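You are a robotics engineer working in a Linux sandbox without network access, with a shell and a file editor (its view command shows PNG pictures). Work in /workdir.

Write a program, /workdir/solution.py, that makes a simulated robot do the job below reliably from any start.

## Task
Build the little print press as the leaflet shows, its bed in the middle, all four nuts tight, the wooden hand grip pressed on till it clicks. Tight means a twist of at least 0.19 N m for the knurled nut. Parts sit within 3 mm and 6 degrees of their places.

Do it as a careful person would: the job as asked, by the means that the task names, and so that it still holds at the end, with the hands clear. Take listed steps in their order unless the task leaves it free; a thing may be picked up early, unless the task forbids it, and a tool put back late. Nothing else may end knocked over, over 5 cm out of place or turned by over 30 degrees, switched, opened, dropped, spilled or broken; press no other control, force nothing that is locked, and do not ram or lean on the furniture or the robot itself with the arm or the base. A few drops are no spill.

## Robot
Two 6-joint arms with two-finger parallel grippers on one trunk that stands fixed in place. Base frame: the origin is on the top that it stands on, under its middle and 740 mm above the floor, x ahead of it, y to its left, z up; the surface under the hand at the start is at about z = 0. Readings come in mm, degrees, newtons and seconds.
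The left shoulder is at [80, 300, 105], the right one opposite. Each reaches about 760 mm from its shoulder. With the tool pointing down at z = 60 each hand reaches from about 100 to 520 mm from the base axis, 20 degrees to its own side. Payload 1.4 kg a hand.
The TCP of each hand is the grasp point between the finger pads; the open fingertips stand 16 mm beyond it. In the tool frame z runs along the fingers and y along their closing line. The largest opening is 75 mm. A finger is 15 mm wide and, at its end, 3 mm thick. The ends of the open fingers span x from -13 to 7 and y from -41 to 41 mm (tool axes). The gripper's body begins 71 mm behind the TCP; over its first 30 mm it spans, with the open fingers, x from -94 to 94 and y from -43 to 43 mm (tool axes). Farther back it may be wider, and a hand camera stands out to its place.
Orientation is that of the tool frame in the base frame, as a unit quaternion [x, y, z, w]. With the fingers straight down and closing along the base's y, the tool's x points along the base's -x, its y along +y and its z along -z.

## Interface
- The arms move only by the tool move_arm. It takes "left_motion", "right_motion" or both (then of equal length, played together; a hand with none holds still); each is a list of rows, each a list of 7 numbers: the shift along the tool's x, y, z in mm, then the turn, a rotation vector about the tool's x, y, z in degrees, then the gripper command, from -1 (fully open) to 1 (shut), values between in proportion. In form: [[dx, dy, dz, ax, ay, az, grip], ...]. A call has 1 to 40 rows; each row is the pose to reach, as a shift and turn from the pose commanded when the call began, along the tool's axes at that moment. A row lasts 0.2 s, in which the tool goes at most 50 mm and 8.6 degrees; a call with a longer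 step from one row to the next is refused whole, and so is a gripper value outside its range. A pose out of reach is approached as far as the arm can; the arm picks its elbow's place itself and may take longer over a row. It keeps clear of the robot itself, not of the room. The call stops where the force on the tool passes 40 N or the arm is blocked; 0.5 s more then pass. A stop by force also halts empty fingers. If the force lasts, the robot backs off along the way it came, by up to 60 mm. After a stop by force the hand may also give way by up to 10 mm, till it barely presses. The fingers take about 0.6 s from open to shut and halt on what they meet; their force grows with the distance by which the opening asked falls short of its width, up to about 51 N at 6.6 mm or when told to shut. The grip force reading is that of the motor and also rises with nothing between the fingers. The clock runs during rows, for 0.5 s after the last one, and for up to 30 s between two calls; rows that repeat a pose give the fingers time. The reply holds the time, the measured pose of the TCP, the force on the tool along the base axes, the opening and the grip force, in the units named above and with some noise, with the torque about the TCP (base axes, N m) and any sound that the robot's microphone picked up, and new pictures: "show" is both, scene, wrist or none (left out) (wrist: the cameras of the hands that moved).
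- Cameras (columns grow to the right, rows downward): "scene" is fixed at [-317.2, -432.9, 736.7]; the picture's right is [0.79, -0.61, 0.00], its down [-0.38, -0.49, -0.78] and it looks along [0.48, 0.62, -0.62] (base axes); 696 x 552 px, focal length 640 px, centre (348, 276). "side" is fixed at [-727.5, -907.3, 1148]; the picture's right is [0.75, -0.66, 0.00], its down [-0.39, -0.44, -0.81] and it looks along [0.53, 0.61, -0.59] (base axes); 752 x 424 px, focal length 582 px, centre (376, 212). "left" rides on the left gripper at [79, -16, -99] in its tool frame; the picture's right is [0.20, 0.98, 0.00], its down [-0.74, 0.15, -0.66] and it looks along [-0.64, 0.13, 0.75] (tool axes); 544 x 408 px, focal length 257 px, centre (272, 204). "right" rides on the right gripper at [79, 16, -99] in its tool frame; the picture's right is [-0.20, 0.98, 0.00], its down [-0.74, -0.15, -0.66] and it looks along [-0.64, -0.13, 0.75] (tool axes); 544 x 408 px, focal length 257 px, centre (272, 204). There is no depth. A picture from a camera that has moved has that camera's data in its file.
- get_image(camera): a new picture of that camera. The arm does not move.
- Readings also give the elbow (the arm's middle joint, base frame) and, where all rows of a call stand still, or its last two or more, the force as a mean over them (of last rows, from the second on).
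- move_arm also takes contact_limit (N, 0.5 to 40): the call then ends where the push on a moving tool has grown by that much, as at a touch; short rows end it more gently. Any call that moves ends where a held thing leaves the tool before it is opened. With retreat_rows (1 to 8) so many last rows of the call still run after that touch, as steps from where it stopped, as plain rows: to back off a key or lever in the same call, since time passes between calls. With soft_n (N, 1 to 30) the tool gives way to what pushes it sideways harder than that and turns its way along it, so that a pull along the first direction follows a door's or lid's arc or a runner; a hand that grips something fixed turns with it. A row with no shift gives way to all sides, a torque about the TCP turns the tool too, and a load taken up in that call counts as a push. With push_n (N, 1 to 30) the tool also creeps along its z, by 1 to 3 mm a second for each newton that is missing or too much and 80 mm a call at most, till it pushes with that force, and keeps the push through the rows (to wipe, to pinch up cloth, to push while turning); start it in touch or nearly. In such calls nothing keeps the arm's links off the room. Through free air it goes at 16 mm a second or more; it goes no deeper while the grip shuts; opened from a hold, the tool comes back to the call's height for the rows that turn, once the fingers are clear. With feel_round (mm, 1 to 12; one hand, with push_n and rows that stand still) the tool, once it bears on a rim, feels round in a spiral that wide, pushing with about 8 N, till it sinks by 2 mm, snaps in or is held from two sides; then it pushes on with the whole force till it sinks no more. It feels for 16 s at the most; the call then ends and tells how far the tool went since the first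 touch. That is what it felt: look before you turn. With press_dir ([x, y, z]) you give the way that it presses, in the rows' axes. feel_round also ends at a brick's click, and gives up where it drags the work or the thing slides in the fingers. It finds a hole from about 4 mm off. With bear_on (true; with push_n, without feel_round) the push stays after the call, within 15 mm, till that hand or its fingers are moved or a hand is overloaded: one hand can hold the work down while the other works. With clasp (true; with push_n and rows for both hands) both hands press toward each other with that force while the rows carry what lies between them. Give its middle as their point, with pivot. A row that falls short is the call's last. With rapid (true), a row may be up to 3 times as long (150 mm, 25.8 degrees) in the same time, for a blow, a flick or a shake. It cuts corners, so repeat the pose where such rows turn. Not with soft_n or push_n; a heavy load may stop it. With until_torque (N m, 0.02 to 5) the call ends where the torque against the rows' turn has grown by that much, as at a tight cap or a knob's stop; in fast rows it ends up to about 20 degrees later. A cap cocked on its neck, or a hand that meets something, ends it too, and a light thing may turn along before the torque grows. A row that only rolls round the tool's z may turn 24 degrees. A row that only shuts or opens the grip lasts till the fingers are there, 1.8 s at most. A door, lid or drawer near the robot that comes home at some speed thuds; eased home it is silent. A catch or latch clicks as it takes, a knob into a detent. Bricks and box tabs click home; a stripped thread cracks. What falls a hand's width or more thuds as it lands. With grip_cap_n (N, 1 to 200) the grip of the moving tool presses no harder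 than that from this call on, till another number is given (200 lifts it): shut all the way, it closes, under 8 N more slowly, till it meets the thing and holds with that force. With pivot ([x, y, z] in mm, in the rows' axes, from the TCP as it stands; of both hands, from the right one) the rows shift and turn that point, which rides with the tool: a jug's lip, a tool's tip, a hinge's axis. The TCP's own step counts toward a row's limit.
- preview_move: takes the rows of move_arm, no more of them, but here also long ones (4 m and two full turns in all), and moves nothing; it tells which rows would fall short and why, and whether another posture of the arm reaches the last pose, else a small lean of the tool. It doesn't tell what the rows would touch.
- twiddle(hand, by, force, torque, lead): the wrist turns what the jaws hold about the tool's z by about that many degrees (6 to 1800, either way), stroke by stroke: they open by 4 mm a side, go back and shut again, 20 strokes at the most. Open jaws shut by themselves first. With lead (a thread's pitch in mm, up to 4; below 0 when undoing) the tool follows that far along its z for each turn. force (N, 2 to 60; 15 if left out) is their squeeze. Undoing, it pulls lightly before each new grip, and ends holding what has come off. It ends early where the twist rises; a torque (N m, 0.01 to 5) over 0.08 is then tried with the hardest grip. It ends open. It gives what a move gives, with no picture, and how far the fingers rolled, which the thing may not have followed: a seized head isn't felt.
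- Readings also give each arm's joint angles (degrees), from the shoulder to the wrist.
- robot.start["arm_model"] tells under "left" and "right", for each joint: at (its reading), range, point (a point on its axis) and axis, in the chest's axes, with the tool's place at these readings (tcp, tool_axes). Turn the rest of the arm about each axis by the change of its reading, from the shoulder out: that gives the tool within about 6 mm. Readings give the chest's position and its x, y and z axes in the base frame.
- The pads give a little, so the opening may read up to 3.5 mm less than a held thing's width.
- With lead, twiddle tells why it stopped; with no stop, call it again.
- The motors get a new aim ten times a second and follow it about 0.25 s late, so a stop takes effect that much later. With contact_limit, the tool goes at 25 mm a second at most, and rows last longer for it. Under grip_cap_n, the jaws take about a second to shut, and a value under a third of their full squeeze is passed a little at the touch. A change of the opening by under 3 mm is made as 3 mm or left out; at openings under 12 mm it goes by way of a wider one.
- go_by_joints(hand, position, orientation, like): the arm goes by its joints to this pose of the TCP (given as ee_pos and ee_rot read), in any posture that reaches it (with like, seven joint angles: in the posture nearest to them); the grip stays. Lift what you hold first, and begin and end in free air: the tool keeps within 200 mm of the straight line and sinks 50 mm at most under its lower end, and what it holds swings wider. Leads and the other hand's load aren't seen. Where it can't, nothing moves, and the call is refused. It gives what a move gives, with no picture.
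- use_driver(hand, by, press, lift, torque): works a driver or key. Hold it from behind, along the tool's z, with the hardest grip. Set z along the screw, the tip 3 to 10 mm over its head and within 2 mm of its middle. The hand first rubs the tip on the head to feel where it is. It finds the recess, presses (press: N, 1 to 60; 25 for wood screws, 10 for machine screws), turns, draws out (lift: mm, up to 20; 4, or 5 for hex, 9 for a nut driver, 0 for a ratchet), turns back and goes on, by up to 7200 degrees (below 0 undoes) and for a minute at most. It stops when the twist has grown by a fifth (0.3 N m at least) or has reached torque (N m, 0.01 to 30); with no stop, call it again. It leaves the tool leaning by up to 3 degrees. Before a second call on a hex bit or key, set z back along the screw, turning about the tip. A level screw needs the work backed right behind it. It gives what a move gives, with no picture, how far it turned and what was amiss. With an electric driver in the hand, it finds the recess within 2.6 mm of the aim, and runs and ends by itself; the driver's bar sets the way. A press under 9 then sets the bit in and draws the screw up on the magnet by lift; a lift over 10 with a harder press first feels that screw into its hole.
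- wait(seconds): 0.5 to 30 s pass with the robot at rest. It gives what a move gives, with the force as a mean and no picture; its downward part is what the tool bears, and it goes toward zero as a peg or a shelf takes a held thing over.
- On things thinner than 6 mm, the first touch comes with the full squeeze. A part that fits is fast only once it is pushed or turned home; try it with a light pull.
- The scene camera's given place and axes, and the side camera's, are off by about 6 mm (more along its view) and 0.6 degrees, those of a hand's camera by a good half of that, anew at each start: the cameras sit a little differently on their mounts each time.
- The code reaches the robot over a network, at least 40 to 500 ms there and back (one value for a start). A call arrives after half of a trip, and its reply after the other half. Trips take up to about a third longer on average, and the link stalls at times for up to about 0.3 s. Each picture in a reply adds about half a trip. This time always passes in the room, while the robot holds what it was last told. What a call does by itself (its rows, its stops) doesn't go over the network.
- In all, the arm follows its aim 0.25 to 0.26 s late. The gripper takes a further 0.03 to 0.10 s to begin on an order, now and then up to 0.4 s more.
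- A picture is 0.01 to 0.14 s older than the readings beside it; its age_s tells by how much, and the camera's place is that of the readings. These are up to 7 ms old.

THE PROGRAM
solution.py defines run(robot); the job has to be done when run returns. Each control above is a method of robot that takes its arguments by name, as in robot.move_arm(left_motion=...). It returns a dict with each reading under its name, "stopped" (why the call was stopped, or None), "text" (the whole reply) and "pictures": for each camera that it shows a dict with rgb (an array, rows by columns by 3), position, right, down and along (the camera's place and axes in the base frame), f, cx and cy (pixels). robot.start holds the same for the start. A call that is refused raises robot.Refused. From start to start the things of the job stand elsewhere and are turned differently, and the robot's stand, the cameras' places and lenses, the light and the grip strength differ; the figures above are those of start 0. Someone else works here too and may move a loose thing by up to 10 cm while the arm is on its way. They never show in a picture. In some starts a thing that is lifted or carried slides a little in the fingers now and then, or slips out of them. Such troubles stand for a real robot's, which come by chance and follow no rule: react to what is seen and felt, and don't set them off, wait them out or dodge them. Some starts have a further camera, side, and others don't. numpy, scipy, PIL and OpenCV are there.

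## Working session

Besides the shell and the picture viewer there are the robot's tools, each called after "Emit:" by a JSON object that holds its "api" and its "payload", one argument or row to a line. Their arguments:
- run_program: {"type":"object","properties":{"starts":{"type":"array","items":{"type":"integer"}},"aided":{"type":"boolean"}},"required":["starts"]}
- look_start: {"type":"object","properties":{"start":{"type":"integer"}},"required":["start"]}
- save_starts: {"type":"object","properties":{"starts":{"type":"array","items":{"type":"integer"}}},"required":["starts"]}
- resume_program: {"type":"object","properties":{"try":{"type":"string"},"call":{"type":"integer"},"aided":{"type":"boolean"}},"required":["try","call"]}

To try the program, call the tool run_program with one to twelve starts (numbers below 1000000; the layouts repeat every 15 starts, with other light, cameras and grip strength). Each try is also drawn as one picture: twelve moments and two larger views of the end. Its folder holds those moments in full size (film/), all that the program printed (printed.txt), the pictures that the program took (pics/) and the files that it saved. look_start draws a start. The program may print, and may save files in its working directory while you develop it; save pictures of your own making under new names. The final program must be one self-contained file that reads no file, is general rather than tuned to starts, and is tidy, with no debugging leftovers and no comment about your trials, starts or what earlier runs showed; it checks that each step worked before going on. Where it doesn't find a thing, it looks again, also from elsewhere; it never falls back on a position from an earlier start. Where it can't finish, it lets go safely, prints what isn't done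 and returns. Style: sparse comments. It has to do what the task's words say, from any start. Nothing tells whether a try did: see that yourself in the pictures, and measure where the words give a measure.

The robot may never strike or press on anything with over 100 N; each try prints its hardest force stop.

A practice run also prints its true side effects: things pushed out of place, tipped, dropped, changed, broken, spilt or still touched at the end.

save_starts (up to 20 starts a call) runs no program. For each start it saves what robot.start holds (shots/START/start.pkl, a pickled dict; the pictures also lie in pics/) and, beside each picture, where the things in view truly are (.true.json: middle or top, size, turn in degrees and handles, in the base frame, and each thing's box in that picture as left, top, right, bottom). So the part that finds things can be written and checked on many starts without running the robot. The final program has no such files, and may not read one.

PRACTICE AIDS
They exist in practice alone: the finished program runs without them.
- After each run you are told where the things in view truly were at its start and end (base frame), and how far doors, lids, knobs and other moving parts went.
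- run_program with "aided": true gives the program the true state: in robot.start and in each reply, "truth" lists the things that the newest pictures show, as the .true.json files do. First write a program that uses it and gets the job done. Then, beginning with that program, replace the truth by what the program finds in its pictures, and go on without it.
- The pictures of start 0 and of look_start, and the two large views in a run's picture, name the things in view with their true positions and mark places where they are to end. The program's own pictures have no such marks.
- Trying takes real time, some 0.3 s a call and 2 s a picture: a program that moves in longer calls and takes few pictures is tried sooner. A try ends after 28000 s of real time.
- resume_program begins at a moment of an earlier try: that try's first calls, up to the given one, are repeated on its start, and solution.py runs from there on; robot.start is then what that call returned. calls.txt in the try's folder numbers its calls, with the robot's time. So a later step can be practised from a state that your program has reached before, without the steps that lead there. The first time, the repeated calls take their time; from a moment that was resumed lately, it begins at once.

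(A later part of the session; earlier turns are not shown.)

Emit:
{"api": "run_program", "payload": {
  "starts": [200,201,202,203,204,205,206,207,208,209,211,212],
  "aided": true
}}

```text
start 200: the program ran to its end; ended at 2374 s after 1513 calls; force stops 0; side effects: none; picture: runs/044_start200/film.png
truly, at the start (base frame, mm): press base middle [295.0, 100.0, 55.0], turned -90.0 degrees; short bearing block middle [385.0, -18.0, 11.0], turned 68.0 degrees; short bearing block middle [95.0, 426.0, 11.0], turned -103.0 degrees; tall bearing block middle [228.0, 282.0, 19.0], turned -84.0 degrees; tall bearing block middle [239.0, 397.0, 19.0], turned 98.0 degrees; yoke middle [275.0, 235.0, 10.0], turned -96.0 degrees; yoke middle [166.0, 526.0, 10.0], turned 59.0 degrees; plain steel roller middle [225.0, -115.0, 22.0], turned 90.0 degrees; brass drive roller middle [285.0, -125.0, 22.0], turned 90.0 degrees; white guide roller middle [323.0, -110.0, 11.0], turned 96.0 degrees; white guide roller middle [363.0, -112.0, 11.0], turned -175.0 degrees; press bed middle [370.0, 410.0, 17.0], turned 0.0 degrees; lino block middle [359.0, 262.0, 4.0], turned 176.0 degrees; knurled nut middle [321.0, -261.0, 8.0], turned 162.0 degrees; knurled nut middle [474.0, -99.0, 8.0], turned -21.0 degrees; knurled nut middle [179.0, -348.0, 8.0], turned -96.0 degrees
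truly, at the end (base frame, mm): press base middle [295.0, 100.0, 55.0], turned -90.0 degrees; short bearing block middle [295.0, 48.0, 25.0], turned 90.0 degrees; short bearing block middle [296.0, 153.0, 25.0], turned -90.0 degrees; tall bearing block middle [295.0, 48.0, 55.0], turned -90.0 degrees; tall bearing block middle [295.0, 153.0, 55.0], turned 90.0 degrees; yoke middle [294.0, 48.0, 85.0], turned -90.0 degrees; yoke middle [296.0, 152.0, 85.0], turned 90.0 degrees; plain steel roller middle [296.0, 99.0, 31.0], turned 107.0 degrees; brass drive roller middle [295.0, 91.0, 70.0], turned 177.0 degrees; white guide roller middle [230.0, 100.0, 38.0], turned 0.0 degrees; white guide roller middle [360.0, 99.0, 38.0], turned 180.0 degrees; press bed middle [296.0, 100.0, 48.0], turned -90.0 degrees; lino block middle [296.0, 99.0, 53.0], turned 90.0 degrees; knurled nut middle [267.0, 48.0, 102.0], turned 121.0 degrees; knurled nut middle [267.0, 152.0, 102.0], turned -64.0 degrees; knurled nut middle [323.0, 152.0, 102.0], turned 41.0 degrees
Trouble: the short bearing block has slipped.
Trouble: the white guide roller has slipped.
Trouble: the yoke has slipped.
Trouble: the fingers missed the yoke.
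Trouble: the fingers missed the yoke.
Trouble: the fingers missed the yoke.
Trouble: the fingers missed the yoke.
Trouble: the fingers missed the yoke.
Trouble: the yoke has slipped.
Trouble: the nut has slipped.
The press is built.

start 201: the program ran to its end; ended at 2022 s after 1374 calls; force stops 0; side effects: none; picture: runs/044_start201/film.png
truly, at the start (base frame, mm): press base middle [201.0, 27.0, 55.0], turned -111.0 degrees; short bearing block middle [141.0, -127.0, 11.0], turned 76.0 degrees; short bearing block middle [233.0, 372.0, 11.0], turned -22.0 degrees; tall bearing block middle [154.0, 366.0, 19.0], turned 142.0 degrees; tall bearing block middle [249.0, 224.0, 19.0], turned -63.0 degrees; yoke middle [381.0, 139.0, 10.0], turned -120.0 degrees; yoke middle [79.0, 445.0, 10.0], turned -119.0 degrees; plain steel roller middle [225.0, -215.0, 22.0], turned 90.0 degrees; brass drive roller middle [285.0, -225.0, 22.0], turned 90.0 degrees; white guide roller middle [340.0, -215.0, 21.0], turned 90.0 degrees; white guide roller middle [374.0, -235.0, 11.0], turned 169.0 degrees; press bed middle [365.0, 305.0, 17.0], turned 0.0 degrees; lino block middle [385.0, -75.0, 4.0], turned 3.0 degrees; knurled nut middle [442.0, -84.0, 8.0], turned 164.0 degrees; knurled nut middle [383.0, -440.0, 8.0], turned -120.0 degrees; knurled nut middle [308.0, -330.0, 8.0], turned 79.0 degrees
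truly, at the end (base frame, mm): press base middle [201.0, 27.0, 55.0], turned -111.0 degrees; short bearing block middle [219.0, 76.0, 25.0], turned 69.0 degrees; short bearing block middle [181.0, -21.0, 25.0], turned -112.0 degrees; tall bearing block middle [182.0, -22.0, 55.0], turned -111.0 degrees; tall bearing block middle [220.0, 76.0, 55.0], turned -111.0 degrees; yoke middle [220.0, 76.0, 85.0], turned -111.0 degrees; yoke middle [181.0, -21.0, 85.0], turned -112.0 degrees; plain steel roller middle [200.0, 27.0, 31.0], turned 92.0 degrees; brass drive roller middle [204.0, 35.0, 70.0], turned 163.0 degrees; white guide roller middle [140.0, 52.0, 38.0], turned 159.0 degrees; white guide roller middle [261.0, 4.0, 38.0], turned -21.0 degrees; press bed middle [201.0, 28.0, 48.0], turned -111.0 degrees; lino block middle [201.0, 28.0, 53.0], turned 69.0 degrees; knurled nut middle [208.0, -31.0, 102.0], turned -162.0 degrees; knurled nut middle [193.0, 86.0, 102.0], turned -83.0 degrees; knurled nut middle [156.0, -11.0, 102.0], turned 97.0 degrees
Trouble: the yoke is not where it was.
Trouble: the yoke has slipped.
Trouble: the nut has slipped.
The press is built.

start 202: the program ran to its end; ended at 3383 s after 1957 calls; force stops 0; side effects: none; picture: runs/044_start202/film.png
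truly, at the start (base frame, mm): press base middle [218.0, -70.0, 55.0], turned -88.0 degrees; short bearing block middle [267.0, 74.0, 11.0], turned 130.0 degrees; short bearing block middle [94.0, 89.0, 11.0], turned -80.0 degrees; tall bearing block middle [485.0, 192.0, 19.0], turned 31.0 degrees; tall bearing block middle [186.0, 137.0, 19.0], turned 152.0 degrees; yoke middle [223.0, 235.0, 10.0], turned 142.0 degrees; yoke middle [221.0, 350.0, 10.0], turned 39.0 degrees; plain steel roller middle [225.0, -315.0, 22.0], turned 90.0 degrees; brass drive roller middle [285.0, -325.0, 22.0], turned 90.0 degrees; white guide roller middle [325.0, -299.0, 11.0], turned -91.0 degrees; white guide roller middle [371.0, -328.0, 11.0], turned 145.0 degrees; press bed middle [370.0, 210.0, 17.0], turned 0.0 degrees; lino block middle [377.0, -2.0, 4.0], turned -100.0 degrees; knurled nut middle [481.0, -364.0, 8.0], turned 103.0 degrees; knurled nut middle [548.0, -423.0, 8.0], turned 43.0 degrees; knurled nut middle [440.0, -429.0, 8.0], turned 21.0 degrees
truly, at the end (base frame, mm): press base middle [218.0, -70.0, 55.0], turned -88.0 degrees; short bearing block middle [219.0, -122.0, 25.0], turned 92.0 degrees; short bearing block middle [216.0, -17.0, 25.0], turned -88.0 degrees; tall bearing block middle [217.0, -18.0, 55.0], turned 92.0 degrees; tall bearing block middle [220.0, -122.0, 55.0], turned 92.0 degrees; yoke middle [216.0, -18.0, 85.0], turned 92.0 degrees; yoke middle [221.0, -122.0, 85.0], turned -88.0 degrees; plain steel roller middle [218.0, -70.0, 31.0], turned 43.0 degrees; brass drive roller middle [219.0, -60.0, 70.0], turned 2.0 degrees; white guide roller middle [283.0, -67.0, 38.0], turned -82.0 degrees; white guide roller middle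 [154.0, -71.0, 38.0], turned -153.0 degrees; press bed middle [220.0, -69.0, 48.0], turned -88.0 degrees; lino block middle [220.0, -69.0, 53.0], turned -88.0 degrees; knurled nut middle [192.0, -123.0, 102.0], turned 71.0 degrees; knurled nut middle [499.0, -252.0, 15.0], turned 105.0 degrees; knurled nut middle [188.0, -19.0, 102.0], turned 87.0 degrees
Trouble: the short bearing block has slipped.
Trouble: the bed has slipped.
Trouble: the fingers met something on the way to the bed.
Trouble: the bed has slipped.
Trouble: the brass roller has slipped.
Trouble: the yoke has slipped.
Trouble: the nut has slipped.
Trouble: no nut found.
Trouble: no nut found.
Trouble: no nut found.
Trouble: no nut found.
Trouble: no nut found.
Trouble: no nut found.
Trouble: no nut found.
Trouble: no nut found.
Trouble: no nut found.
Trouble: no nut found.
Trouble: no nut found.
Trouble: no nut found.
Trouble: no nut found.
Trouble: no nut found.
Not done: nut, hand grip, bed in the middle

start 203: the program ran to its end; ended at 2351 s after 1508 calls; force stops 0; side effects: none; picture: runs/044_start203/film.png
truly, at the start (base frame, mm): press base middle [288.0, -18.0, 55.0], turned -91.0 degrees; short bearing block middle [389.0, 142.0, 11.0], turned -110.0 degrees; short bearing block middle [432.0, -27.0, 11.0], turned 158.0 degrees; tall bearing block middle [266.0, 195.0, 19.0], turned -134.0 degrees; tall bearing block middle [175.0, 435.0, 19.0], turned 19.0 degrees; yoke middle [231.0, 284.0, 10.0], turned 68.0 degrees; yoke middle [380.0, 446.0, 10.0], turned -98.0 degrees; plain steel roller middle [225.0, -215.0, 22.0], turned 90.0 degrees; brass drive roller middle [285.0, -225.0, 22.0], turned 90.0 degrees; white guide roller middle [360.0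, -200.0, 11.0], turned 10.0 degrees; white guide roller middle [390.0, -215.0, 21.0], turned 90.0 degrees; press bed middle [370.0, 310.0, 17.0], turned 0.0 degrees; lino block middle [247.0, 91.0, 4.0], turned -87.0 degrees; knurled nut middle [412.0, -102.0, 8.0], turned 157.0 degrees; knurled nut middle [444.0, -275.0, 8.0], turned 138.0 degrees; knurled nut middle [148.0, -348.0, 8.0], turned -171.0 degrees
truly, at the end (base frame, mm): press base middle [288.0, -18.0, 55.0], turned -91.0 degrees; short bearing block middle [289.0, 34.0, 25.0], turned -91.0 degrees; short bearing block middle [287.0, -71.0, 25.0], turned 89.0 degrees; tall bearing block middle [289.0, 34.0, 55.0], turned -91.0 degrees; tall bearing block middle [288.0, -70.0, 55.0], turned -91.0 degrees; yoke middle [290.0, 33.0, 85.0], turned -92.0 degrees; yoke middle [288.0, -71.0, 85.0], turned 89.0 degrees; plain steel roller middle [289.0, -18.0, 31.0], turned -156.0 degrees; brass drive roller middle [288.0, -28.0, 70.0], turned 0.0 degrees; white guide roller middle [353.0, -20.0, 38.0], turned 70.0 degrees; white guide roller middle [223.0, -17.0, 38.0], turned -14.0 degrees; press bed middle [287.0, -19.0, 48.0], turned -91.0 degrees; lino block middle [287.0, -19.0, 53.0], turned -91.0 degrees; knurled nut middle [259.0, -70.0, 102.0], turned -166.0 degrees; knurled nut middle [261.0, 34.0, 102.0], turned 166.0 degrees; knurled nut middle [317.0, 33.0, 102.0], turned 45.0 degrees
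Trouble: the short bearing block has slipped.
Trouble: the short bearing block has slipped.
Trouble: the lino block has slipped.
Trouble: the tall bearing block has slipped.
Trouble: the tall bearing block has slipped.
Trouble: the yoke has slipped.
Trouble: the yoke has slipped.
Trouble: the yoke has slipped.
Trouble: the yoke has slipped.
Trouble: the nut has slipped.
Trouble: the nut has slipped.
The press is built.

start 204: the program ran to its end; ended at 2078 s after 1345 calls; force stops 0; side effects: none; picture: runs/044_start204/film.png
truly, at the start (base frame, mm): press base middle [305.0, 26.0, 55.0], turned 54.0 degrees; short bearing block middle [60.0, 125.0, 11.0], turned -13.0 degrees; short bearing block middle [467.0, 450.0, 11.0], turned -105.0 degrees; tall bearing block middle [276.0, 359.0, 19.0], turned -57.0 degrees; tall bearing block middle [186.0, 377.0, 19.0], turned 23.0 degrees; yoke middle [99.0, -60.0, 10.0], turned 151.0 degrees; yoke middle [258.0, 288.0, 10.0], turned 94.0 degrees; plain steel roller middle [225.0, -215.0, 22.0], turned 90.0 degrees; brass drive roller middle [285.0, -225.0, 22.0], turned 90.0 degrees; white guide roller middle [352.0, -225.0, 11.0], turned 29.0 degrees; white guide roller middle [390.0, -215.0, 21.0], turned 90.0 degrees; press bed middle [370.0, 310.0, 17.0], turned 0.0 degrees; lino block middle [127.0, 144.0, 4.0], turned 21.0 degrees; knurled nut middle [456.0, -234.0, 8.0], turned -122.0 degrees; knurled nut middle [460.0, -98.0, 8.0], turned -153.0 degrees; knurled nut middle [160.0, -432.0, 8.0], turned -122.0 degrees
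truly, at the end (base frame, mm): press base middle [305.0, 26.0, 55.0], turned 54.0 degrees; short bearing block middle [335.0, 68.0, 25.0], turned 54.0 degrees; short bearing block middle [274.0, -17.0, 25.0], turned -126.0 degrees; tall bearing block middle [274.0, -16.0, 55.0], turned -126.0 degrees; tall bearing block middle [335.0, 68.0, 55.0], turned -126.0 degrees; yoke middle [335.0, 67.0, 85.0], turned -126.0 degrees; yoke middle [274.0, -17.0, 85.0], turned 54.0 degrees; plain steel roller middle [305.0, 26.0, 31.0], turned -126.0 degrees; brass drive roller middle [300.0, 18.0, 70.0], turned 166.0 degrees; white guide roller middle [358.0, -12.0, 38.0], turned 79.0 degrees; white guide roller middle [253.0, 64.0, 38.0], turned 168.0 degrees; press bed middle [305.0, 25.0, 48.0], turned -126.0 degrees; lino block middle [305.0, 25.0, 53.0], turned 54.0 degrees; knurled nut middle [252.0, 0.0, 102.0], turned 166.0 degrees; knurled nut middle [313.0, 84.0, 102.0], turned -131.0 degrees; knurled nut middle [297.0, -33.0, 102.0], turned -142.0 degrees
Trouble: the tall bearing block has slipped.
Trouble: the hand grip has slipped.
Trouble: the hand grip cannot be made out in the hand.
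The press is built.

start 205: the program ran to its end; ended at 1672 s after 1059 calls; force stops 0; side effects: none; picture: runs/044_start205/film.png
truly, at the start (base frame, mm): press base middle [304.0, -207.0, 55.0], turned -85.0 degrees; short bearing block middle [138.0, -132.0, 11.0], turned -29.0 degrees; short bearing block middle [463.0, -271.0, 11.0], turned -15.0 degrees; tall bearing block middle [345.0, -42.0, 19.0], turned -44.0 degrees; tall bearing block middle [237.0, 280.0, 19.0], turned 83.0 degrees; yoke middle [176.0, 137.0, 10.0], turned 140.0 degrees; yoke middle [439.0, -66.0, 10.0], turned 143.0 degrees; plain steel roller middle [225.0, -415.0, 22.0], turned 90.0 degrees; brass drive roller middle [285.0, -425.0, 22.0], turned 90.0 degrees; white guide roller middle [360.0, -424.0, 11.0], turned -8.0 degrees; white guide roller middle [390.0, -415.0, 21.0], turned 90.0 degrees; press bed middle [370.0, 110.0, 17.0], turned 0.0 degrees; lino block middle [198.0, -41.0, 4.0], turned -2.0 degrees; knurled nut middle [494.0, -575.0, 8.0], turned 0.0 degrees; knurled nut middle [342.0, -529.0, 8.0], turned 5.0 degrees; knurled nut middle [133.0, -645.0, 8.0], turned 85.0 degrees
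truly, at the end (base frame, mm): press base middle [304.0, -207.0, 55.0], turned -85.0 degrees; short bearing block middle [309.0, -260.0, 25.0], turned -85.0 degrees; short bearing block middle [300.0, -156.0, 25.0], turned -85.0 degrees; tall bearing block middle [300.0, -155.0, 55.0], turned -85.0 degrees; tall bearing block middle [309.0, -260.0, 55.0], turned 95.0 degrees; yoke middle [300.0, -155.0, 85.0], turned 94.0 degrees; yoke middle [309.0, -260.0, 85.0], turned 95.0 degrees; plain steel roller middle [305.0, -207.0, 31.0], turned 97.0 degrees; brass drive roller middle [304.0, -199.0, 70.0], turned -178.0 degrees; white guide roller middle [369.0, -201.0, 38.0], turned -116.0 degrees; white guide roller middle [240.0, -212.0, 38.0], turned -142.0 degrees; press bed middle [305.0, -207.0, 48.0], turned -85.0 degrees; lino block middle [305.0, -207.0, 53.0], turned -86.0 degrees; knurled nut middle [328.0, -153.0, 102.0], turned -35.0 degrees; knurled nut middle [281.0, -261.0, 102.0], turned 59.0 degrees; knurled nut middle [336.0, -257.0, 102.0], turned 131.0 degrees
Trouble: the fingers met something on the way to the steel roller.
The press is built.

start 206: the program ran to its end; ended at 1741 s after 1133 calls; force stops 0; side effects: none; picture: runs/044_start206/film.png
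truly, at the start (base frame, mm): press base middle [287.0, 86.0, 55.0], turned 93.0 degrees; short bearing block middle [81.0, 112.0, 11.0], turned 121.0 degrees; short bearing block middle [154.0, 248.0, 11.0], turned 0.0 degrees; tall bearing block middle [292.0, 581.0, 19.0], turned -21.0 degrees; tall bearing block middle [205.0, 448.0, 19.0], turned 26.0 degrees; yoke middle [208.0, 218.0, 10.0], turned -34.0 degrees; yoke middle [119.0, 453.0, 10.0], turned -130.0 degrees; plain steel roller middle [175.0, -115.0, 22.0], turned 90.0 degrees; brass drive roller middle [235.0, -125.0, 22.0], turned 90.0 degrees; white guide roller middle [272.0, -124.0, 11.0], turned -5.0 degrees; white guide roller middle [308.0, -136.0, 11.0], turned 141.0 degrees; press bed middle [320.0, 410.0, 17.0], turned 0.0 degrees; lino block middle [313.0, 237.0, 4.0], turned -17.0 degrees; knurled nut middle [93.0, -134.0, 8.0], turned -50.0 degrees; knurled nut middle [433.0, -242.0, 8.0], turned -113.0 degrees; knurled nut middle [405.0, -155.0, 8.0], turned -163.0 degrees
truly, at the end (base frame, mm): press base middle [287.0, 86.0, 55.0], turned 92.0 degrees; short bearing block middle [285.0, 139.0, 25.0], turned -87.0 degrees; short bearing block middle [290.0, 34.0, 25.0], turned -87.0 degrees; tall bearing block middle [290.0, 34.0, 55.0], turned -87.0 degrees; tall bearing block middle [285.0, 139.0, 55.0], turned -88.0 degrees; yoke middle [285.0, 138.0, 85.0], turned -88.0 degrees; yoke middle [288.0, 34.0, 85.0], turned 93.0 degrees; plain steel roller middle [288.0, 86.0, 31.0], turned 52.0 degrees; brass drive roller middle [288.0, 77.0, 70.0], turned 7.0 degrees; white guide roller middle [222.0, 84.0, 38.0], turned 3.0 degrees; white guide roller middle [351.0,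 90.0, 39.0], turned 3.0 degrees; press bed middle [287.0, 86.0, 48.0], turned -88.0 degrees; lino block middle [286.0, 86.0, 53.0], turned 92.0 degrees; knurled nut middle [257.0, 137.0, 102.0], turned -68.0 degrees; knurled nut middle [313.0, 140.0, 102.0], turned -90.0 degrees; knurled nut middle [317.0, 36.0, 102.0], turned -144.0 degrees
Trouble: the yoke has slipped.
Trouble: the hand grip has slipped.
The press is built.

start 207: the program ran to its end; ended at 2301 s after 1196 calls; force stops 0; side effects: none; picture: runs/044_start207/film.png
truly, at the start (base frame, mm): press base middle [238.0, -9.0, 55.0], turned 124.0 degrees; short bearing block middle [236.0, 141.0, 11.0], turned 110.0 degrees; short bearing block middle [125.0, 158.0, 11.0], turned 16.0 degrees; tall bearing block middle [313.0, 218.0, 19.0], turned 179.0 degrees; tall bearing block middle [262.0, 369.0, 19.0], turned 161.0 degrees; yoke middle [151.0, 314.0, 10.0], turned 172.0 degrees; yoke middle [373.0, 449.0, 10.0], turned 104.0 degrees; plain steel roller middle [225.0, -215.0, 22.0], turned 90.0 degrees; brass drive roller middle [285.0, -225.0, 22.0], turned 90.0 degrees; white guide roller middle [353.0, -230.0, 11.0], turned 95.0 degrees; white guide roller middle [390.0, -215.0, 21.0], turned 90.0 degrees; press bed middle [369.0, 303.0, 17.0], turned 1.0 degrees; lino block middle [503.0, 319.0, 4.0], turned -167.0 degrees; knurled nut middle [456.0, -375.0, 8.0], turned 145.0 degrees; knurled nut middle [307.0, -347.0, 8.0], turned 32.0 degrees; knurled nut middle [152.0, -347.0, 8.0], turned -71.0 degrees
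truly, at the end (base frame, mm): press base middle [238.0, -9.0, 55.0], turned 124.0 degrees; short bearing block middle [267.0, -53.0, 25.0], turned 124.0 degrees; short bearing block middle [209.0, 34.0, 25.0], turned -56.0 degrees; tall bearing block middle [208.0, 34.0, 55.0], turned -56.0 degrees; tall bearing block middle [267.0, -53.0, 55.0], turned -56.0 degrees; yoke middle [281.0, 34.0, 60.0], turned -107.0 degrees; yoke middle [209.0, 34.0, 85.0], turned -56.0 degrees; plain steel roller middle [237.0, -10.0, 31.0], turned -57.0 degrees; brass drive roller middle [243.0, -18.0, 70.0], turned -57.0 degrees; white guide roller middle [292.0, 28.0, 38.0], turned -119.0 degrees; white guide roller middle [183.0, -45.0, 38.0], turned -120.0 degrees; press bed middle [237.0, -10.0, 48.0], turned -56.0 degrees; lino block middle [237.0, -10.0, 53.0], turned 124.0 degrees; knurled nut middle [186.0, 18.0, 102.0], turned -37.0 degrees; knurled nut middle [244.0, -68.0, 103.0], turned -143.0 degrees; knurled nut middle [109.0, -244.0, 8.0], turned -128.0 degrees
Trouble: the yoke has slipped.
Trouble: the yoke is not on the press.
Trouble: the yoke is not on the press.
Trouble: the nut has slipped.
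Trouble: no way to take the nut to its place.
Trouble: no way to take the nut to its place.
Trouble: no way to take the nut to its place.
Trouble: no way to take the nut to its place.
Trouble: no way to take the nut to its place.
Trouble: no way to take the nut to its place.
Trouble: no way to take the nut to its place.
Trouble: no way to take the nut to its place.
Trouble: no way to take the nut to its place.
Trouble: no way to take the nut to its place.
Trouble: no way to take the nut to its place.
Trouble: no way to take the nut to its place.
Trouble: no way to take the nut to its place.
Trouble: no way to take the nut to its place.
Not done: nut, hand grip, bed in the middle

start 208: the program ran to its end; ended at 544 s after 265 calls; force stops 0; side effects: none; picture: runs/044_start208/film.png
truly, at the start (base frame, mm): press base middle [339.0, 238.0, 55.0], turned -178.0 degrees; short bearing block middle [191.0, 533.0, 11.0], turned -95.0 degrees; short bearing block middle [170.0, 465.0, 11.0], turned -129.0 degrees; tall bearing block middle [288.0, 667.0, 19.0], turned 152.0 degrees; tall bearing block middle [251.0, 433.0, 19.0], turned 145.0 degrees; yoke middle [536.0, 490.0, 10.0], turned -136.0 degrees; yoke middle [291.0, 526.0, 10.0], turned 151.0 degrees; plain steel roller middle [225.0, -15.0, 22.0], turned 90.0 degrees; brass drive roller middle [285.0, -25.0, 22.0], turned 90.0 degrees; white guide roller middle [340.0, -15.0, 21.0], turned 90.0 degrees; white guide roller middle [404.0, 5.0, 11.0], turned -100.0 degrees; press bed middle [370.0, 516.0, 17.0], turned -3.0 degrees; lino block middle [155.0, 245.0, 4.0], turned -3.0 degrees; knurled nut middle [522.0, -204.0, 8.0], turned -59.0 degrees; knurled nut middle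 [315.0, -155.0, 8.0], turned 3.0 degrees; knurled nut middle [385.0, -134.0, 8.0], turned -58.0 degrees
truly, at the end (base frame, mm): press base middle [339.0, 238.0, 55.0], turned -178.0 degrees; short bearing block middle [391.0, 239.0, 25.0], turned -178.0 degrees; short bearing block middle [287.0, 236.0, 25.0], turned 1.0 degrees; tall bearing block middle [288.0, 667.0, 19.0], turned 152.0 degrees; tall bearing block middle [251.0, 433.0, 19.0], turned 145.0 degrees; yoke middle [536.0, 490.0, 10.0], turned -136.0 degrees; yoke middle [291.0, 526.0, 10.0], turned 151.0 degrees; plain steel roller middle [254.0, 13.0, 18.0], turned -1.0 degrees; brass drive roller middle [285.0, -24.0, 22.0], turned 90.0 degrees; white guide roller middle [337.0, 303.0, 38.0], turned -178.0 degrees; white guide roller middle [341.0, 173.0, 38.0], turned -178.0 degrees; press bed middle [370.0, 516.0, 17.0], turned -3.0 degrees; lino block middle [155.0, 245.0, 4.0], turned -3.0 degrees; knurled nut middle [522.0, -204.0, 8.0], turned -59.0 degrees; knurled nut middle [315.0, -155.0, 8.0], turned 3.0 degrees; knurled nut middle [385.0, -134.0, 8.0], turned -58.0 degrees
Trouble: the steel roller has slipped.
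Trouble: no way to take the steel roller to its place.
Trouble: no way to take the steel roller to its place.
Trouble: no way to take the steel roller to its place.
Trouble: no way to take the steel roller to its place.
Trouble: no way to take the steel roller to its place.
Trouble: no way to take the steel roller to its place.
Trouble: no way to take the steel roller to its place.
Trouble: no way to take the steel roller to its place.
Not done: steel roller, bed, lino block, tall bearing block, brass roller, yoke, nut, hand grip, bed in the middle

start 209: the program ran to its end; ended at 2312 s after 1245 calls; force stops 0; side effects: none; picture: runs/044_start209/film.png
truly, at the start (base frame, mm): press base middle [358.0, -203.0, 55.0], turned 171.0 degrees; short bearing block middle [180.0, -258.0, 11.0], turned 77.0 degrees; short bearing block middle [133.0, 3.0, 11.0], turned -4.0 degrees; tall bearing block middle [263.0, 78.0, 19.0], turned 36.0 degrees; tall bearing block middle [66.0, 94.0, 19.0], turned -50.0 degrees; yoke middle [420.0, -47.0, 10.0], turned 0.0 degrees; yoke middle [204.0, 11.0, 10.0], turned -173.0 degrees; plain steel roller middle [225.0, -415.0, 22.0], turned 90.0 degrees; brass drive roller middle [285.0, -425.0, 22.0], turned 90.0 degrees; white guide roller middle [323.0, -400.0, 11.0], turned -69.0 degrees; white guide roller middle [366.0, -435.0, 11.0], turned -25.0 degrees; press bed middle [371.0, 116.0, 17.0], turned 6.0 degrees; lino block middle [111.0, -178.0, 4.0], turned 48.0 degrees; knurled nut middle [369.0, -550.0, 8.0], turned 107.0 degrees; knurled nut middle [81.0, -599.0, 8.0], turned 105.0 degrees; knurled nut middle [313.0, -665.0, 8.0], turned -143.0 degrees
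truly, at the end (base frame, mm): press base middle [358.0, -203.0, 55.0], turned 171.0 degrees; short bearing block middle [306.0, -195.0, 25.0], turned 171.0 degrees; short bearing block middle [410.0, -212.0, 25.0], turned -9.0 degrees; tall bearing block middle [305.0, -195.0, 55.0], turned -9.0 degrees; tall bearing block middle [409.0, -213.0, 55.0], turned -10.0 degrees; yoke middle [409.0, -211.0, 85.0], turned -10.0 degrees; yoke middle [306.0, -195.0, 85.0], turned 171.0 degrees; plain steel roller middle [359.0, -204.0, 31.0], turned -130.0 degrees; brass drive roller middle [348.0, -203.0, 70.0], turned -76.0 degrees; white guide roller middle [348.0, -268.0, 39.0], turned 81.0 degrees; white guide roller middle [369.0, -139.0, 38.0], turned 81.0 degrees; press bed middle [358.0, -204.0, 48.0], turned -9.0 degrees; lino block middle [358.0, -203.0, 53.0], turned -9.0 degrees; knurled nut middle [302.0, -223.0, 102.0], turned 109.0 degrees; knurled nut middle [413.0, -184.0, 102.0], turned 78.0 degrees; knurled nut middle [404.0, -239.0, 102.0], turned -81.0 degrees
Trouble: the short bearing block has slipped.
Trouble: the yoke has slipped.
The press is built.

start 211: the program ran to its end; ended at 1679 s after 1109 calls; force stops 0; side effects: none; picture: runs/044_start211/film.png
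truly, at the start (base frame, mm): press base middle [199.0, -79.0, 55.0], turned -83.0 degrees; short bearing block middle [357.0, -84.0, 11.0], turned 68.0 degrees; short bearing block middle [280.0, 62.0, 11.0], turned -63.0 degrees; tall bearing block middle [-32.0, 271.0, 19.0], turned -145.0 degrees; tall bearing block middle [390.0, 223.0, 19.0], turned -30.0 degrees; yoke middle [161.0, 64.0, 10.0], turned -41.0 degrees; yoke middle [241.0, 437.0, 10.0], turned -58.0 degrees; plain steel roller middle [175.0, -265.0, 22.0], turned 90.0 degrees; brass drive roller middle [235.0, -275.0, 22.0], turned 90.0 degrees; white guide roller middle [274.0, -252.0, 11.0], turned -171.0 degrees; white guide roller middle [315.0, -249.0, 11.0], turned 167.0 degrees; press bed middle [315.0, 268.0, 17.0], turned -3.0 degrees; lino block middle [342.0, 134.0, 4.0], turned 63.0 degrees; knurled nut middle [367.0, -532.0, 8.0], turned -56.0 degrees; knurled nut middle [36.0, -423.0, 8.0], turned -10.0 degrees; knurled nut middle [433.0, -429.0, 8.0], turned -107.0 degrees
truly, at the end (base frame, mm): press base middle [198.0, -79.0, 55.0], turned -83.0 degrees; short bearing block middle [193.0, -28.0, 25.0], turned 97.0 degrees; short bearing block middle [204.0, -131.0, 25.0], turned -84.0 degrees; tall bearing block middle [204.0, -132.0, 55.0], turned 96.0 degrees; tall bearing block middle [193.0, -27.0, 55.0], turned -84.0 degrees; yoke middle [205.0, -132.0, 85.0], turned -83.0 degrees; yoke middle [193.0, -27.0, 85.0], turned -84.0 degrees; plain steel roller middle [198.0, -79.0, 31.0], turned -13.0 degrees; brass drive roller middle [199.0, -87.0, 70.0], turned 9.0 degrees; white guide roller middle [134.0, -87.0, 38.0], turned 7.0 degrees; white guide roller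 middle [263.0, -71.0, 38.0], turned -173.0 degrees; press bed middle [198.0, -79.0, 48.0], turned -83.0 degrees; lino block middle [198.0, -80.0, 53.0], turned 97.0 degrees; knurled nut middle [232.0, -128.0, 102.0], turned -49.0 degrees; knurled nut middle [177.0, -134.0, 102.0], turned -25.0 degrees; knurled nut middle [220.0, -24.0, 102.0], turned -152.0 degrees
Trouble: the steel roller has slipped.
The press is built.

start 212: the program ran to its end; ended at 2318 s after 1432 calls; force stops 0; side effects: none; picture: runs/044_start212/film.png
truly, at the start (base frame, mm): press base middle [348.0, 7.0, 55.0], turned -84.0 degrees; short bearing block middle [142.0, 121.0, 11.0], turned -83.0 degrees; short bearing block middle [321.0, -106.0, 11.0], turned 81.0 degrees; tall bearing block middle [248.0, 306.0, 19.0], turned -124.0 degrees; tall bearing block middle [315.0, 122.0, 19.0], turned -95.0 degrees; yoke middle [219.0, 409.0, 10.0], turned 36.0 degrees; yoke middle [515.0, 278.0, 10.0], turned 132.0 degrees; plain steel roller middle [225.0, -215.0, 22.0], turned 90.0 degrees; brass drive roller middle [285.0, -225.0, 22.0], turned 90.0 degrees; white guide roller middle [325.0, -235.0, 11.0], turned 163.0 degrees; white guide roller middle [360.0, -217.0, 11.0], turned 8.0 degrees; press bed middle [370.0, 310.0, 17.0], turned 0.0 degrees; lino block middle [174.0, 189.0, 4.0], turned 144.0 degrees; knurled nut middle [422.0, -299.0, 8.0], turned -39.0 degrees; knurled nut middle [310.0, -467.0, 8.0], turned -163.0 degrees; knurled nut middle [414.0, -490.0, 8.0], turned 64.0 degrees
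truly, at the end (base frame, mm): press base middle [348.0, 7.0, 55.0], turned -84.0 degrees; short bearing block middle [354.0, -45.0, 25.0], turned -84.0 degrees; short bearing block middle [343.0, 60.0, 25.0], turned 97.0 degrees; tall bearing block middle [354.0, -45.0, 55.0], turned -84.0 degrees; tall bearing block middle [342.0, 59.0, 55.0], turned -84.0 degrees; yoke middle [354.0, -44.0, 85.0], turned -84.0 degrees; yoke middle [342.0, 59.0, 85.0], turned 96.0 degrees; plain steel roller middle [349.0, 7.0, 31.0], turned 161.0 degrees; brass drive roller middle [349.0, -2.0, 70.0], turned -174.0 degrees; white guide roller middle [413.0, 14.0, 38.0], turned -174.0 degrees; press bed middle [347.0, 8.0, 48.0], turned -84.0 degrees; lino block middle [347.0, 7.0, 53.0], turned 96.0 degrees; knurled nut middle [381.0, -41.0, 102.0], turned 40.0 degrees; knurled nut middle [370.0, 62.0, 102.0], turned 95.0 degrees; knurled nut middle [326.0, -47.0, 102.0], turned 127.0 degrees; knurled nut middle [314.0, 56.0, 102.0], turned 153.0 degrees
Trouble: the short bearing block has slipped.
Trouble: the short bearing block is not where it was.
Trouble: the nut has slipped.
Trouble: the nut has slipped.
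Trouble: the nut has slipped.
Trouble: the nut has slipped.
The press is built.
```

```bash
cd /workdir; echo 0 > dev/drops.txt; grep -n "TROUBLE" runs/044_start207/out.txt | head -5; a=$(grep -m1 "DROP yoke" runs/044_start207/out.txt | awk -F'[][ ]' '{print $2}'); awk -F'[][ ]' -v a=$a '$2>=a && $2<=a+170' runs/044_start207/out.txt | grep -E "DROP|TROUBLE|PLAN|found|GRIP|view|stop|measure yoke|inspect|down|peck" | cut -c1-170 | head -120
```

```text
653:[648 1005] TROUBLE the yoke is not on the press
723:[732 1118] TROUBLE the yoke is not on the press
924:[957 1514] TROUBLE the nut has slipped
1111:[1142 1839] TROUBLE no way to take the nut to its place
1123:[1146 1872] TROUBLE no way to take the nut to its place
[515 832] DROP yoke [279.1, -32.6, 152.4]
[515 832]   stop right test drop [-0.3  0.1  0.6] []
[520 838] view 86 right tcp [276.52 -31.01 204.05] gap 74.90 q [ 50.  16. -22.  82.  -3.  18.]
[520 838]    measure yoke q 0.61 c 0.00 s 0.39 [262.7 -49.4  61.8] yaw -145.8 far 236
[520 838] inspect yoke True [ 2.27 -1.49 -9.78] [ 2.3   1.64 11.19] 3.20
[520 838] PLAN yoke right cost 2.29 from [260.99 -50.06  64.95] to [263.79 -49.98  74.7 ] grip [-24.59   0.    24.9 ] 15.00 True 0 0
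[524 844] view 87 right tcp [233.17 -79.2  157.98] gap 74.90 q [49.  0.  6. 71. -1. 17.]
[524 844]    measure yoke q 0.87 c -0.02 s 0.69 [260.8 -52.6  58.9] yaw -145.7 far 228
[531 853] GRIP yoke gap 15.40 off [0.4  0.48 0.58]
[536 858] view 88 right tcp [240.72 -65.59 149.61] gap 15.40 q [51.  3.  6. 69. -4. 18.]
[536 858]    measure yoke q 0.69 c 0.00 s 0.41 [259.2 -52.3 120.4] yaw 34.6 far 165
[539 862] view 89 right tcp [241.55 -66.15 142.37] gap 15.40 q [51.  3.  7. 68. -4. 18.]
[539 862]    measure yoke q 0.68 c 0.00 s 0.41 [260.5 -51.4 115.7] yaw 34.5 far 165
[545 870] peck yoke dist 27.78 aim 27.50 [-2.4 -0.4 -1.1]
[547 873]   stop right stopped in row 4 (right hand): the force on the tool changed by as much as was asked; the commanded pose now lies on the row's line, as far along a
[549 874] view 90 right tcp [240.92 -66.74 103.74] gap 15.40 q [51.  3. 15. 59. -4. 19.]
[549 874]    measure yoke q 0.77 c 0.00 s 0.36 [258.7 -52.4  76.7] yaw 34.2 far 164
[549 874] down yoke 1.57 [5.12 0.89 2.76] [-0.2 -0.8 -3.4] 1.92
[554 882] view 91 right tcp [241.68 -65.19 155.58] gap 74.90 q [52.  3.  3. 70. -5. 18.]
[554 882]    measure yoke q 0.78 c 0.00 s 0.60 [263.4 -50.3  58.5] yaw -144.9 far 218
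[554 882] inspect yoke True [  1.23  -0.15 -15.08] [ 1.28  0.47 17.01] 2.80
[554 882] PLAN yoke right cost 3.00 from [262.62 -50.67  59.7 ] to [263.81 -50.06  74.78] grip [-24.59   0.    28.4 ] 15.00 True 0 0
[558 888] view 92 right tcp [223.5  -77.86 153.27] gap 74.90 q [54. -4. 12. 66. -6. 20.]
[558 888]    measure yoke q 0.82 c 0.00 s 0.70 [262.8 -50.3  56. ] yaw -145.1 far 230
[565 897] GRIP yoke gap 15.40 off [-0.42 -0.54 -0.16]
[570 902] view 93 right tcp [243.94 -65.15 155.37] gap 15.40 q [51.  3.  4. 69. -4. 18.]
[570 902]    measure yoke q 0.74 c 0.00 s 0.44 [263.7 -51.3 124.2] yaw 34.5 far 168
[573 906] view 94 right tcp [243.74 -65.63 142.94] gap 15.40 q [51.  2.  8. 66. -4. 18.]
[573 906]    measure yoke q 0.75 c 0.00 s 0.44 [264.5 -50.8 112.5] yaw 34.6 far 168
[575 910] peck yoke dist 29.00 aim 27.50 [ 1.4  0.7 -1.9]
[579 915] view 95 right tcp [243.05 -64.3  104.26] gap 15.40 q [51.  2. 17. 57. -4. 18.]
[579 915]    measure yoke q 0.99 c 0.00 s 0.23 [264.8 -50.1  74. ] yaw 34.6 far 169
[579 915] down yoke -0.30 [0.13 0.45 0.66] [ 0.7  0.1 -3.4] 0.52
[584 921] view 96 right tcp [244.07 -60.26 157.46] gap 74.90 q [52.  2.  5. 68. -4. 18.]
[584 921]    measure yoke q 0.78 c 0.00 s 0.64 [263.4 -50.6  55.9] yaw -145.2 far 218
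[584 921] inspect yoke True [  1.33   0.04 -17.79] [ 1.33  0.15 18.15] 0.52
[584 921] PLAN yoke right cost 3.64 from [262.58 -50.93  57.  ] to [263.77 -50.15  74.78] grip [-25.75   0.    28.64] 22.00 True 0 0
[588 927] view 97 right tcp [220.81 -80.96 151.2 ] gap 74.90 q [54. -9. 17. 62. -6. 20.]
[588 927]    measure yoke q 0.93 c 0.00 s 0.22 [262.2 -50.9  57. ] yaw -145.3 far 228
[593 934] GRIP yoke gap 14.90 off [-0.77 -0.54  0.07]
[598 940] view 98 right tcp [242.4  -65.53 155.08] gap 14.90 q [53. -3. 11. 62. -7. 19.]
[598 940]    measure yoke q 0.71 c 0.00 s 0.46 [266.  -49.7 122.4] yaw 34.8 far 171
[601 944] view 99 right tcp [241.51 -66.2  146.76] gap 14.90 q [53. -4. 13. 60. -7. 19.]
[601 944]    measure yoke q 0.71 c 0.00 s 0.45 [264.7 -50.6 114.5] yaw 34.9 far 170
[604 949] peck yoke dist 28.14 aim 27.50 [ 0.9 -0.1 -1.3]
[608 953] view 100 right tcp [241.26 -66.3  106.43] gap 14.90 q [53. -4. 23. 51. -7. 19.]
[608 953]    measure yoke q 0.94 c 0.00 s 0.24 [264.5 -50.5  74.5] yaw 34.8 far 170
[608 953] down yoke -0.27 [0.3  0.81 0.27] [ 0.3 -0.8 -3.3] 0.06
[613 960] view 101 right tcp [245.16 -62.01 159.04] gap 74.60 q [52. -4. 11. 61. -6. 20.]
[613 960]    measure yoke q 0.84 c 0.00 s 0.61 [262.9 -50.6  55.2] yaw -144.7 far 214
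[613 960] inspect yoke True [  1.56  -0.14 -18.73] [ 1.56  0.58 18.85] 0.43
[613 960] PLAN yoke right cost 3.65 from [262.28 -50.98  56.1 ] to [263.76 -50.21  74.82] grip [-25.75   0.    25.14] 22.00 True 0 0
[617 966] view 102 right tcp [218.32 -81.7  145.88] gap 74.60 q [ 55. -10.  19.  60.  -7.  20.]
[617 966]    measure yoke q 0.73 c 0.00 s 0.41 [261.2 -50.6  54.1] yaw -144.2 far 228
[625 976] GRIP yoke gap 15.40 off [ 0.77 -0.07  0.45]
[630 981] view 103 right tcp [240.78 -66.26 149.87] gap 15.40 q [53. -4. 12. 61. -6. 18.]
[630 981]    measure yoke q 0.75 c 0.00 s 0.38 [259.9 -52.  126.4] yaw 34.6 far 162
[633 985] view 104 right tcp [241.75 -65.35 139.42] gap 15.40 q [53. -3. 14. 60. -6. 19.]
[633 985]    measure yoke q 0.69 c 0.00 s 0.38 [261.2 -50.7 116.4] yaw 34.5 far 162
[639 993] peck yoke dist 27.35 aim 27.50 [-1.2  0.  -1.8]
[643 997] view 105 right tcp [242.88 -65.7   97.46] gap 15.40 q [52. -3. 23. 50. -6. 19.]
[643 997]    measure yoke q 0.74 c 0.00 s 0.30 [258.8 -52.2  76.7] yaw 34.3 far 158
[643 997] down yoke 0.89 [3.79 0.99 1.16] [-0.2 -0.6 -1.8] 0.77
[648 1005] view 106 right tcp [254.42 -57.29 152.99] gap 74.90 q [53. -3. 12. 58. -8. 18.]
[648 1005]    measure yoke q 0.39 c -0.04 s 0.61 [263.7 -49.9  74.6] yaw -145.1 far 187
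[648 1005] TROUBLE the yoke is not on the press
[652 1012] view 107 right tcp [288.48 -97.42 173.04] gap 74.90 q [ 20. -21.  36.  45.  24.  96.]
[652 1012]    measure yoke q 0.69 c -0.03 s 0.48 [264.3 -50.3  62.5] yaw -145.2 far 233
[652 1012] PLAN yoke right cost 1.86 from [265.32 -49.27  70.05] to [264.17 -50.07  74.32] grip [19.41  0.   24.9 ] 15.00 True 0 0
[656 1020] view 108 right tcp [271.94 -45.42 160.22] gap 74.90 q [49. 12. -7. 74. -4. 17.]
[656 1020]    measure yoke q 0.79 c -0.03 s 0.57 [262.  -51.4  60.7] yaw -145.2 far 202
[662 1028] GRIP yoke gap 15.10 off [-0.2  -0.16  0.08]
[667 1034] view 109 right tcp [280.67 -40.25 146.91] gap 15.10 q [49. 13. -5. 69. -4. 16.]
[667 1034]    measure yoke q 0.74 c 0.00 s 0.74 [266.4 -50.7 111.2] yaw 34.9 far 142
[670 1037] view 110 right tcp [279.73 -40.98 146.14] gap 15.10 q [49. 14. -6. 71. -4. 16.]
[670 1037]    measure yoke q 0.71 c -0.00 s 0.74 [266.  -50.8 114.8] yaw 34.5 far 141
[676 1046] peck yoke dist 29.31 aim 27.50 [ 0.5  0.9 -1.2]
[677 1048]   stop right stopped in row 5 (right hand): the force on the tool changed by as much as was asked; the commanded pose now lies on the row's line, as far along 
[681 1052] view 111 right tcp [279.69 -40.07 105.17] gap 15.10 q [49. 15.  2. 63. -3. 15.]
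[681 1052]    measure yoke q 0.72 c 0.00 s 0.47 [264.4 -50.5  74.5] yaw 34.9 far 140
[681 1052] down yoke 0.30 [0.2  0.69 1.78] [-0.7  0.1 -0.5] 2.17
```

```bash
cd /workdir; ls; wc -l src/*
```

```text
__pycache__
dev
final.py
final_040.py
pics
runs
shots
sol.py
solution.py
src
src_025
src_026
src_033
src_035
src_038
src_039
src_040
src_041b
src_042
src_044
src_ctx4
start0
v
   222 src/a_geom.py
   194 src/b_parts.py
   291 src/c_vision.py
   239 src/d_body.py
   158 src/e_arm.py
   450 src/f_scene.py
   283 src/g_plan.py
   601 src/h_job.py
  2438 total
```

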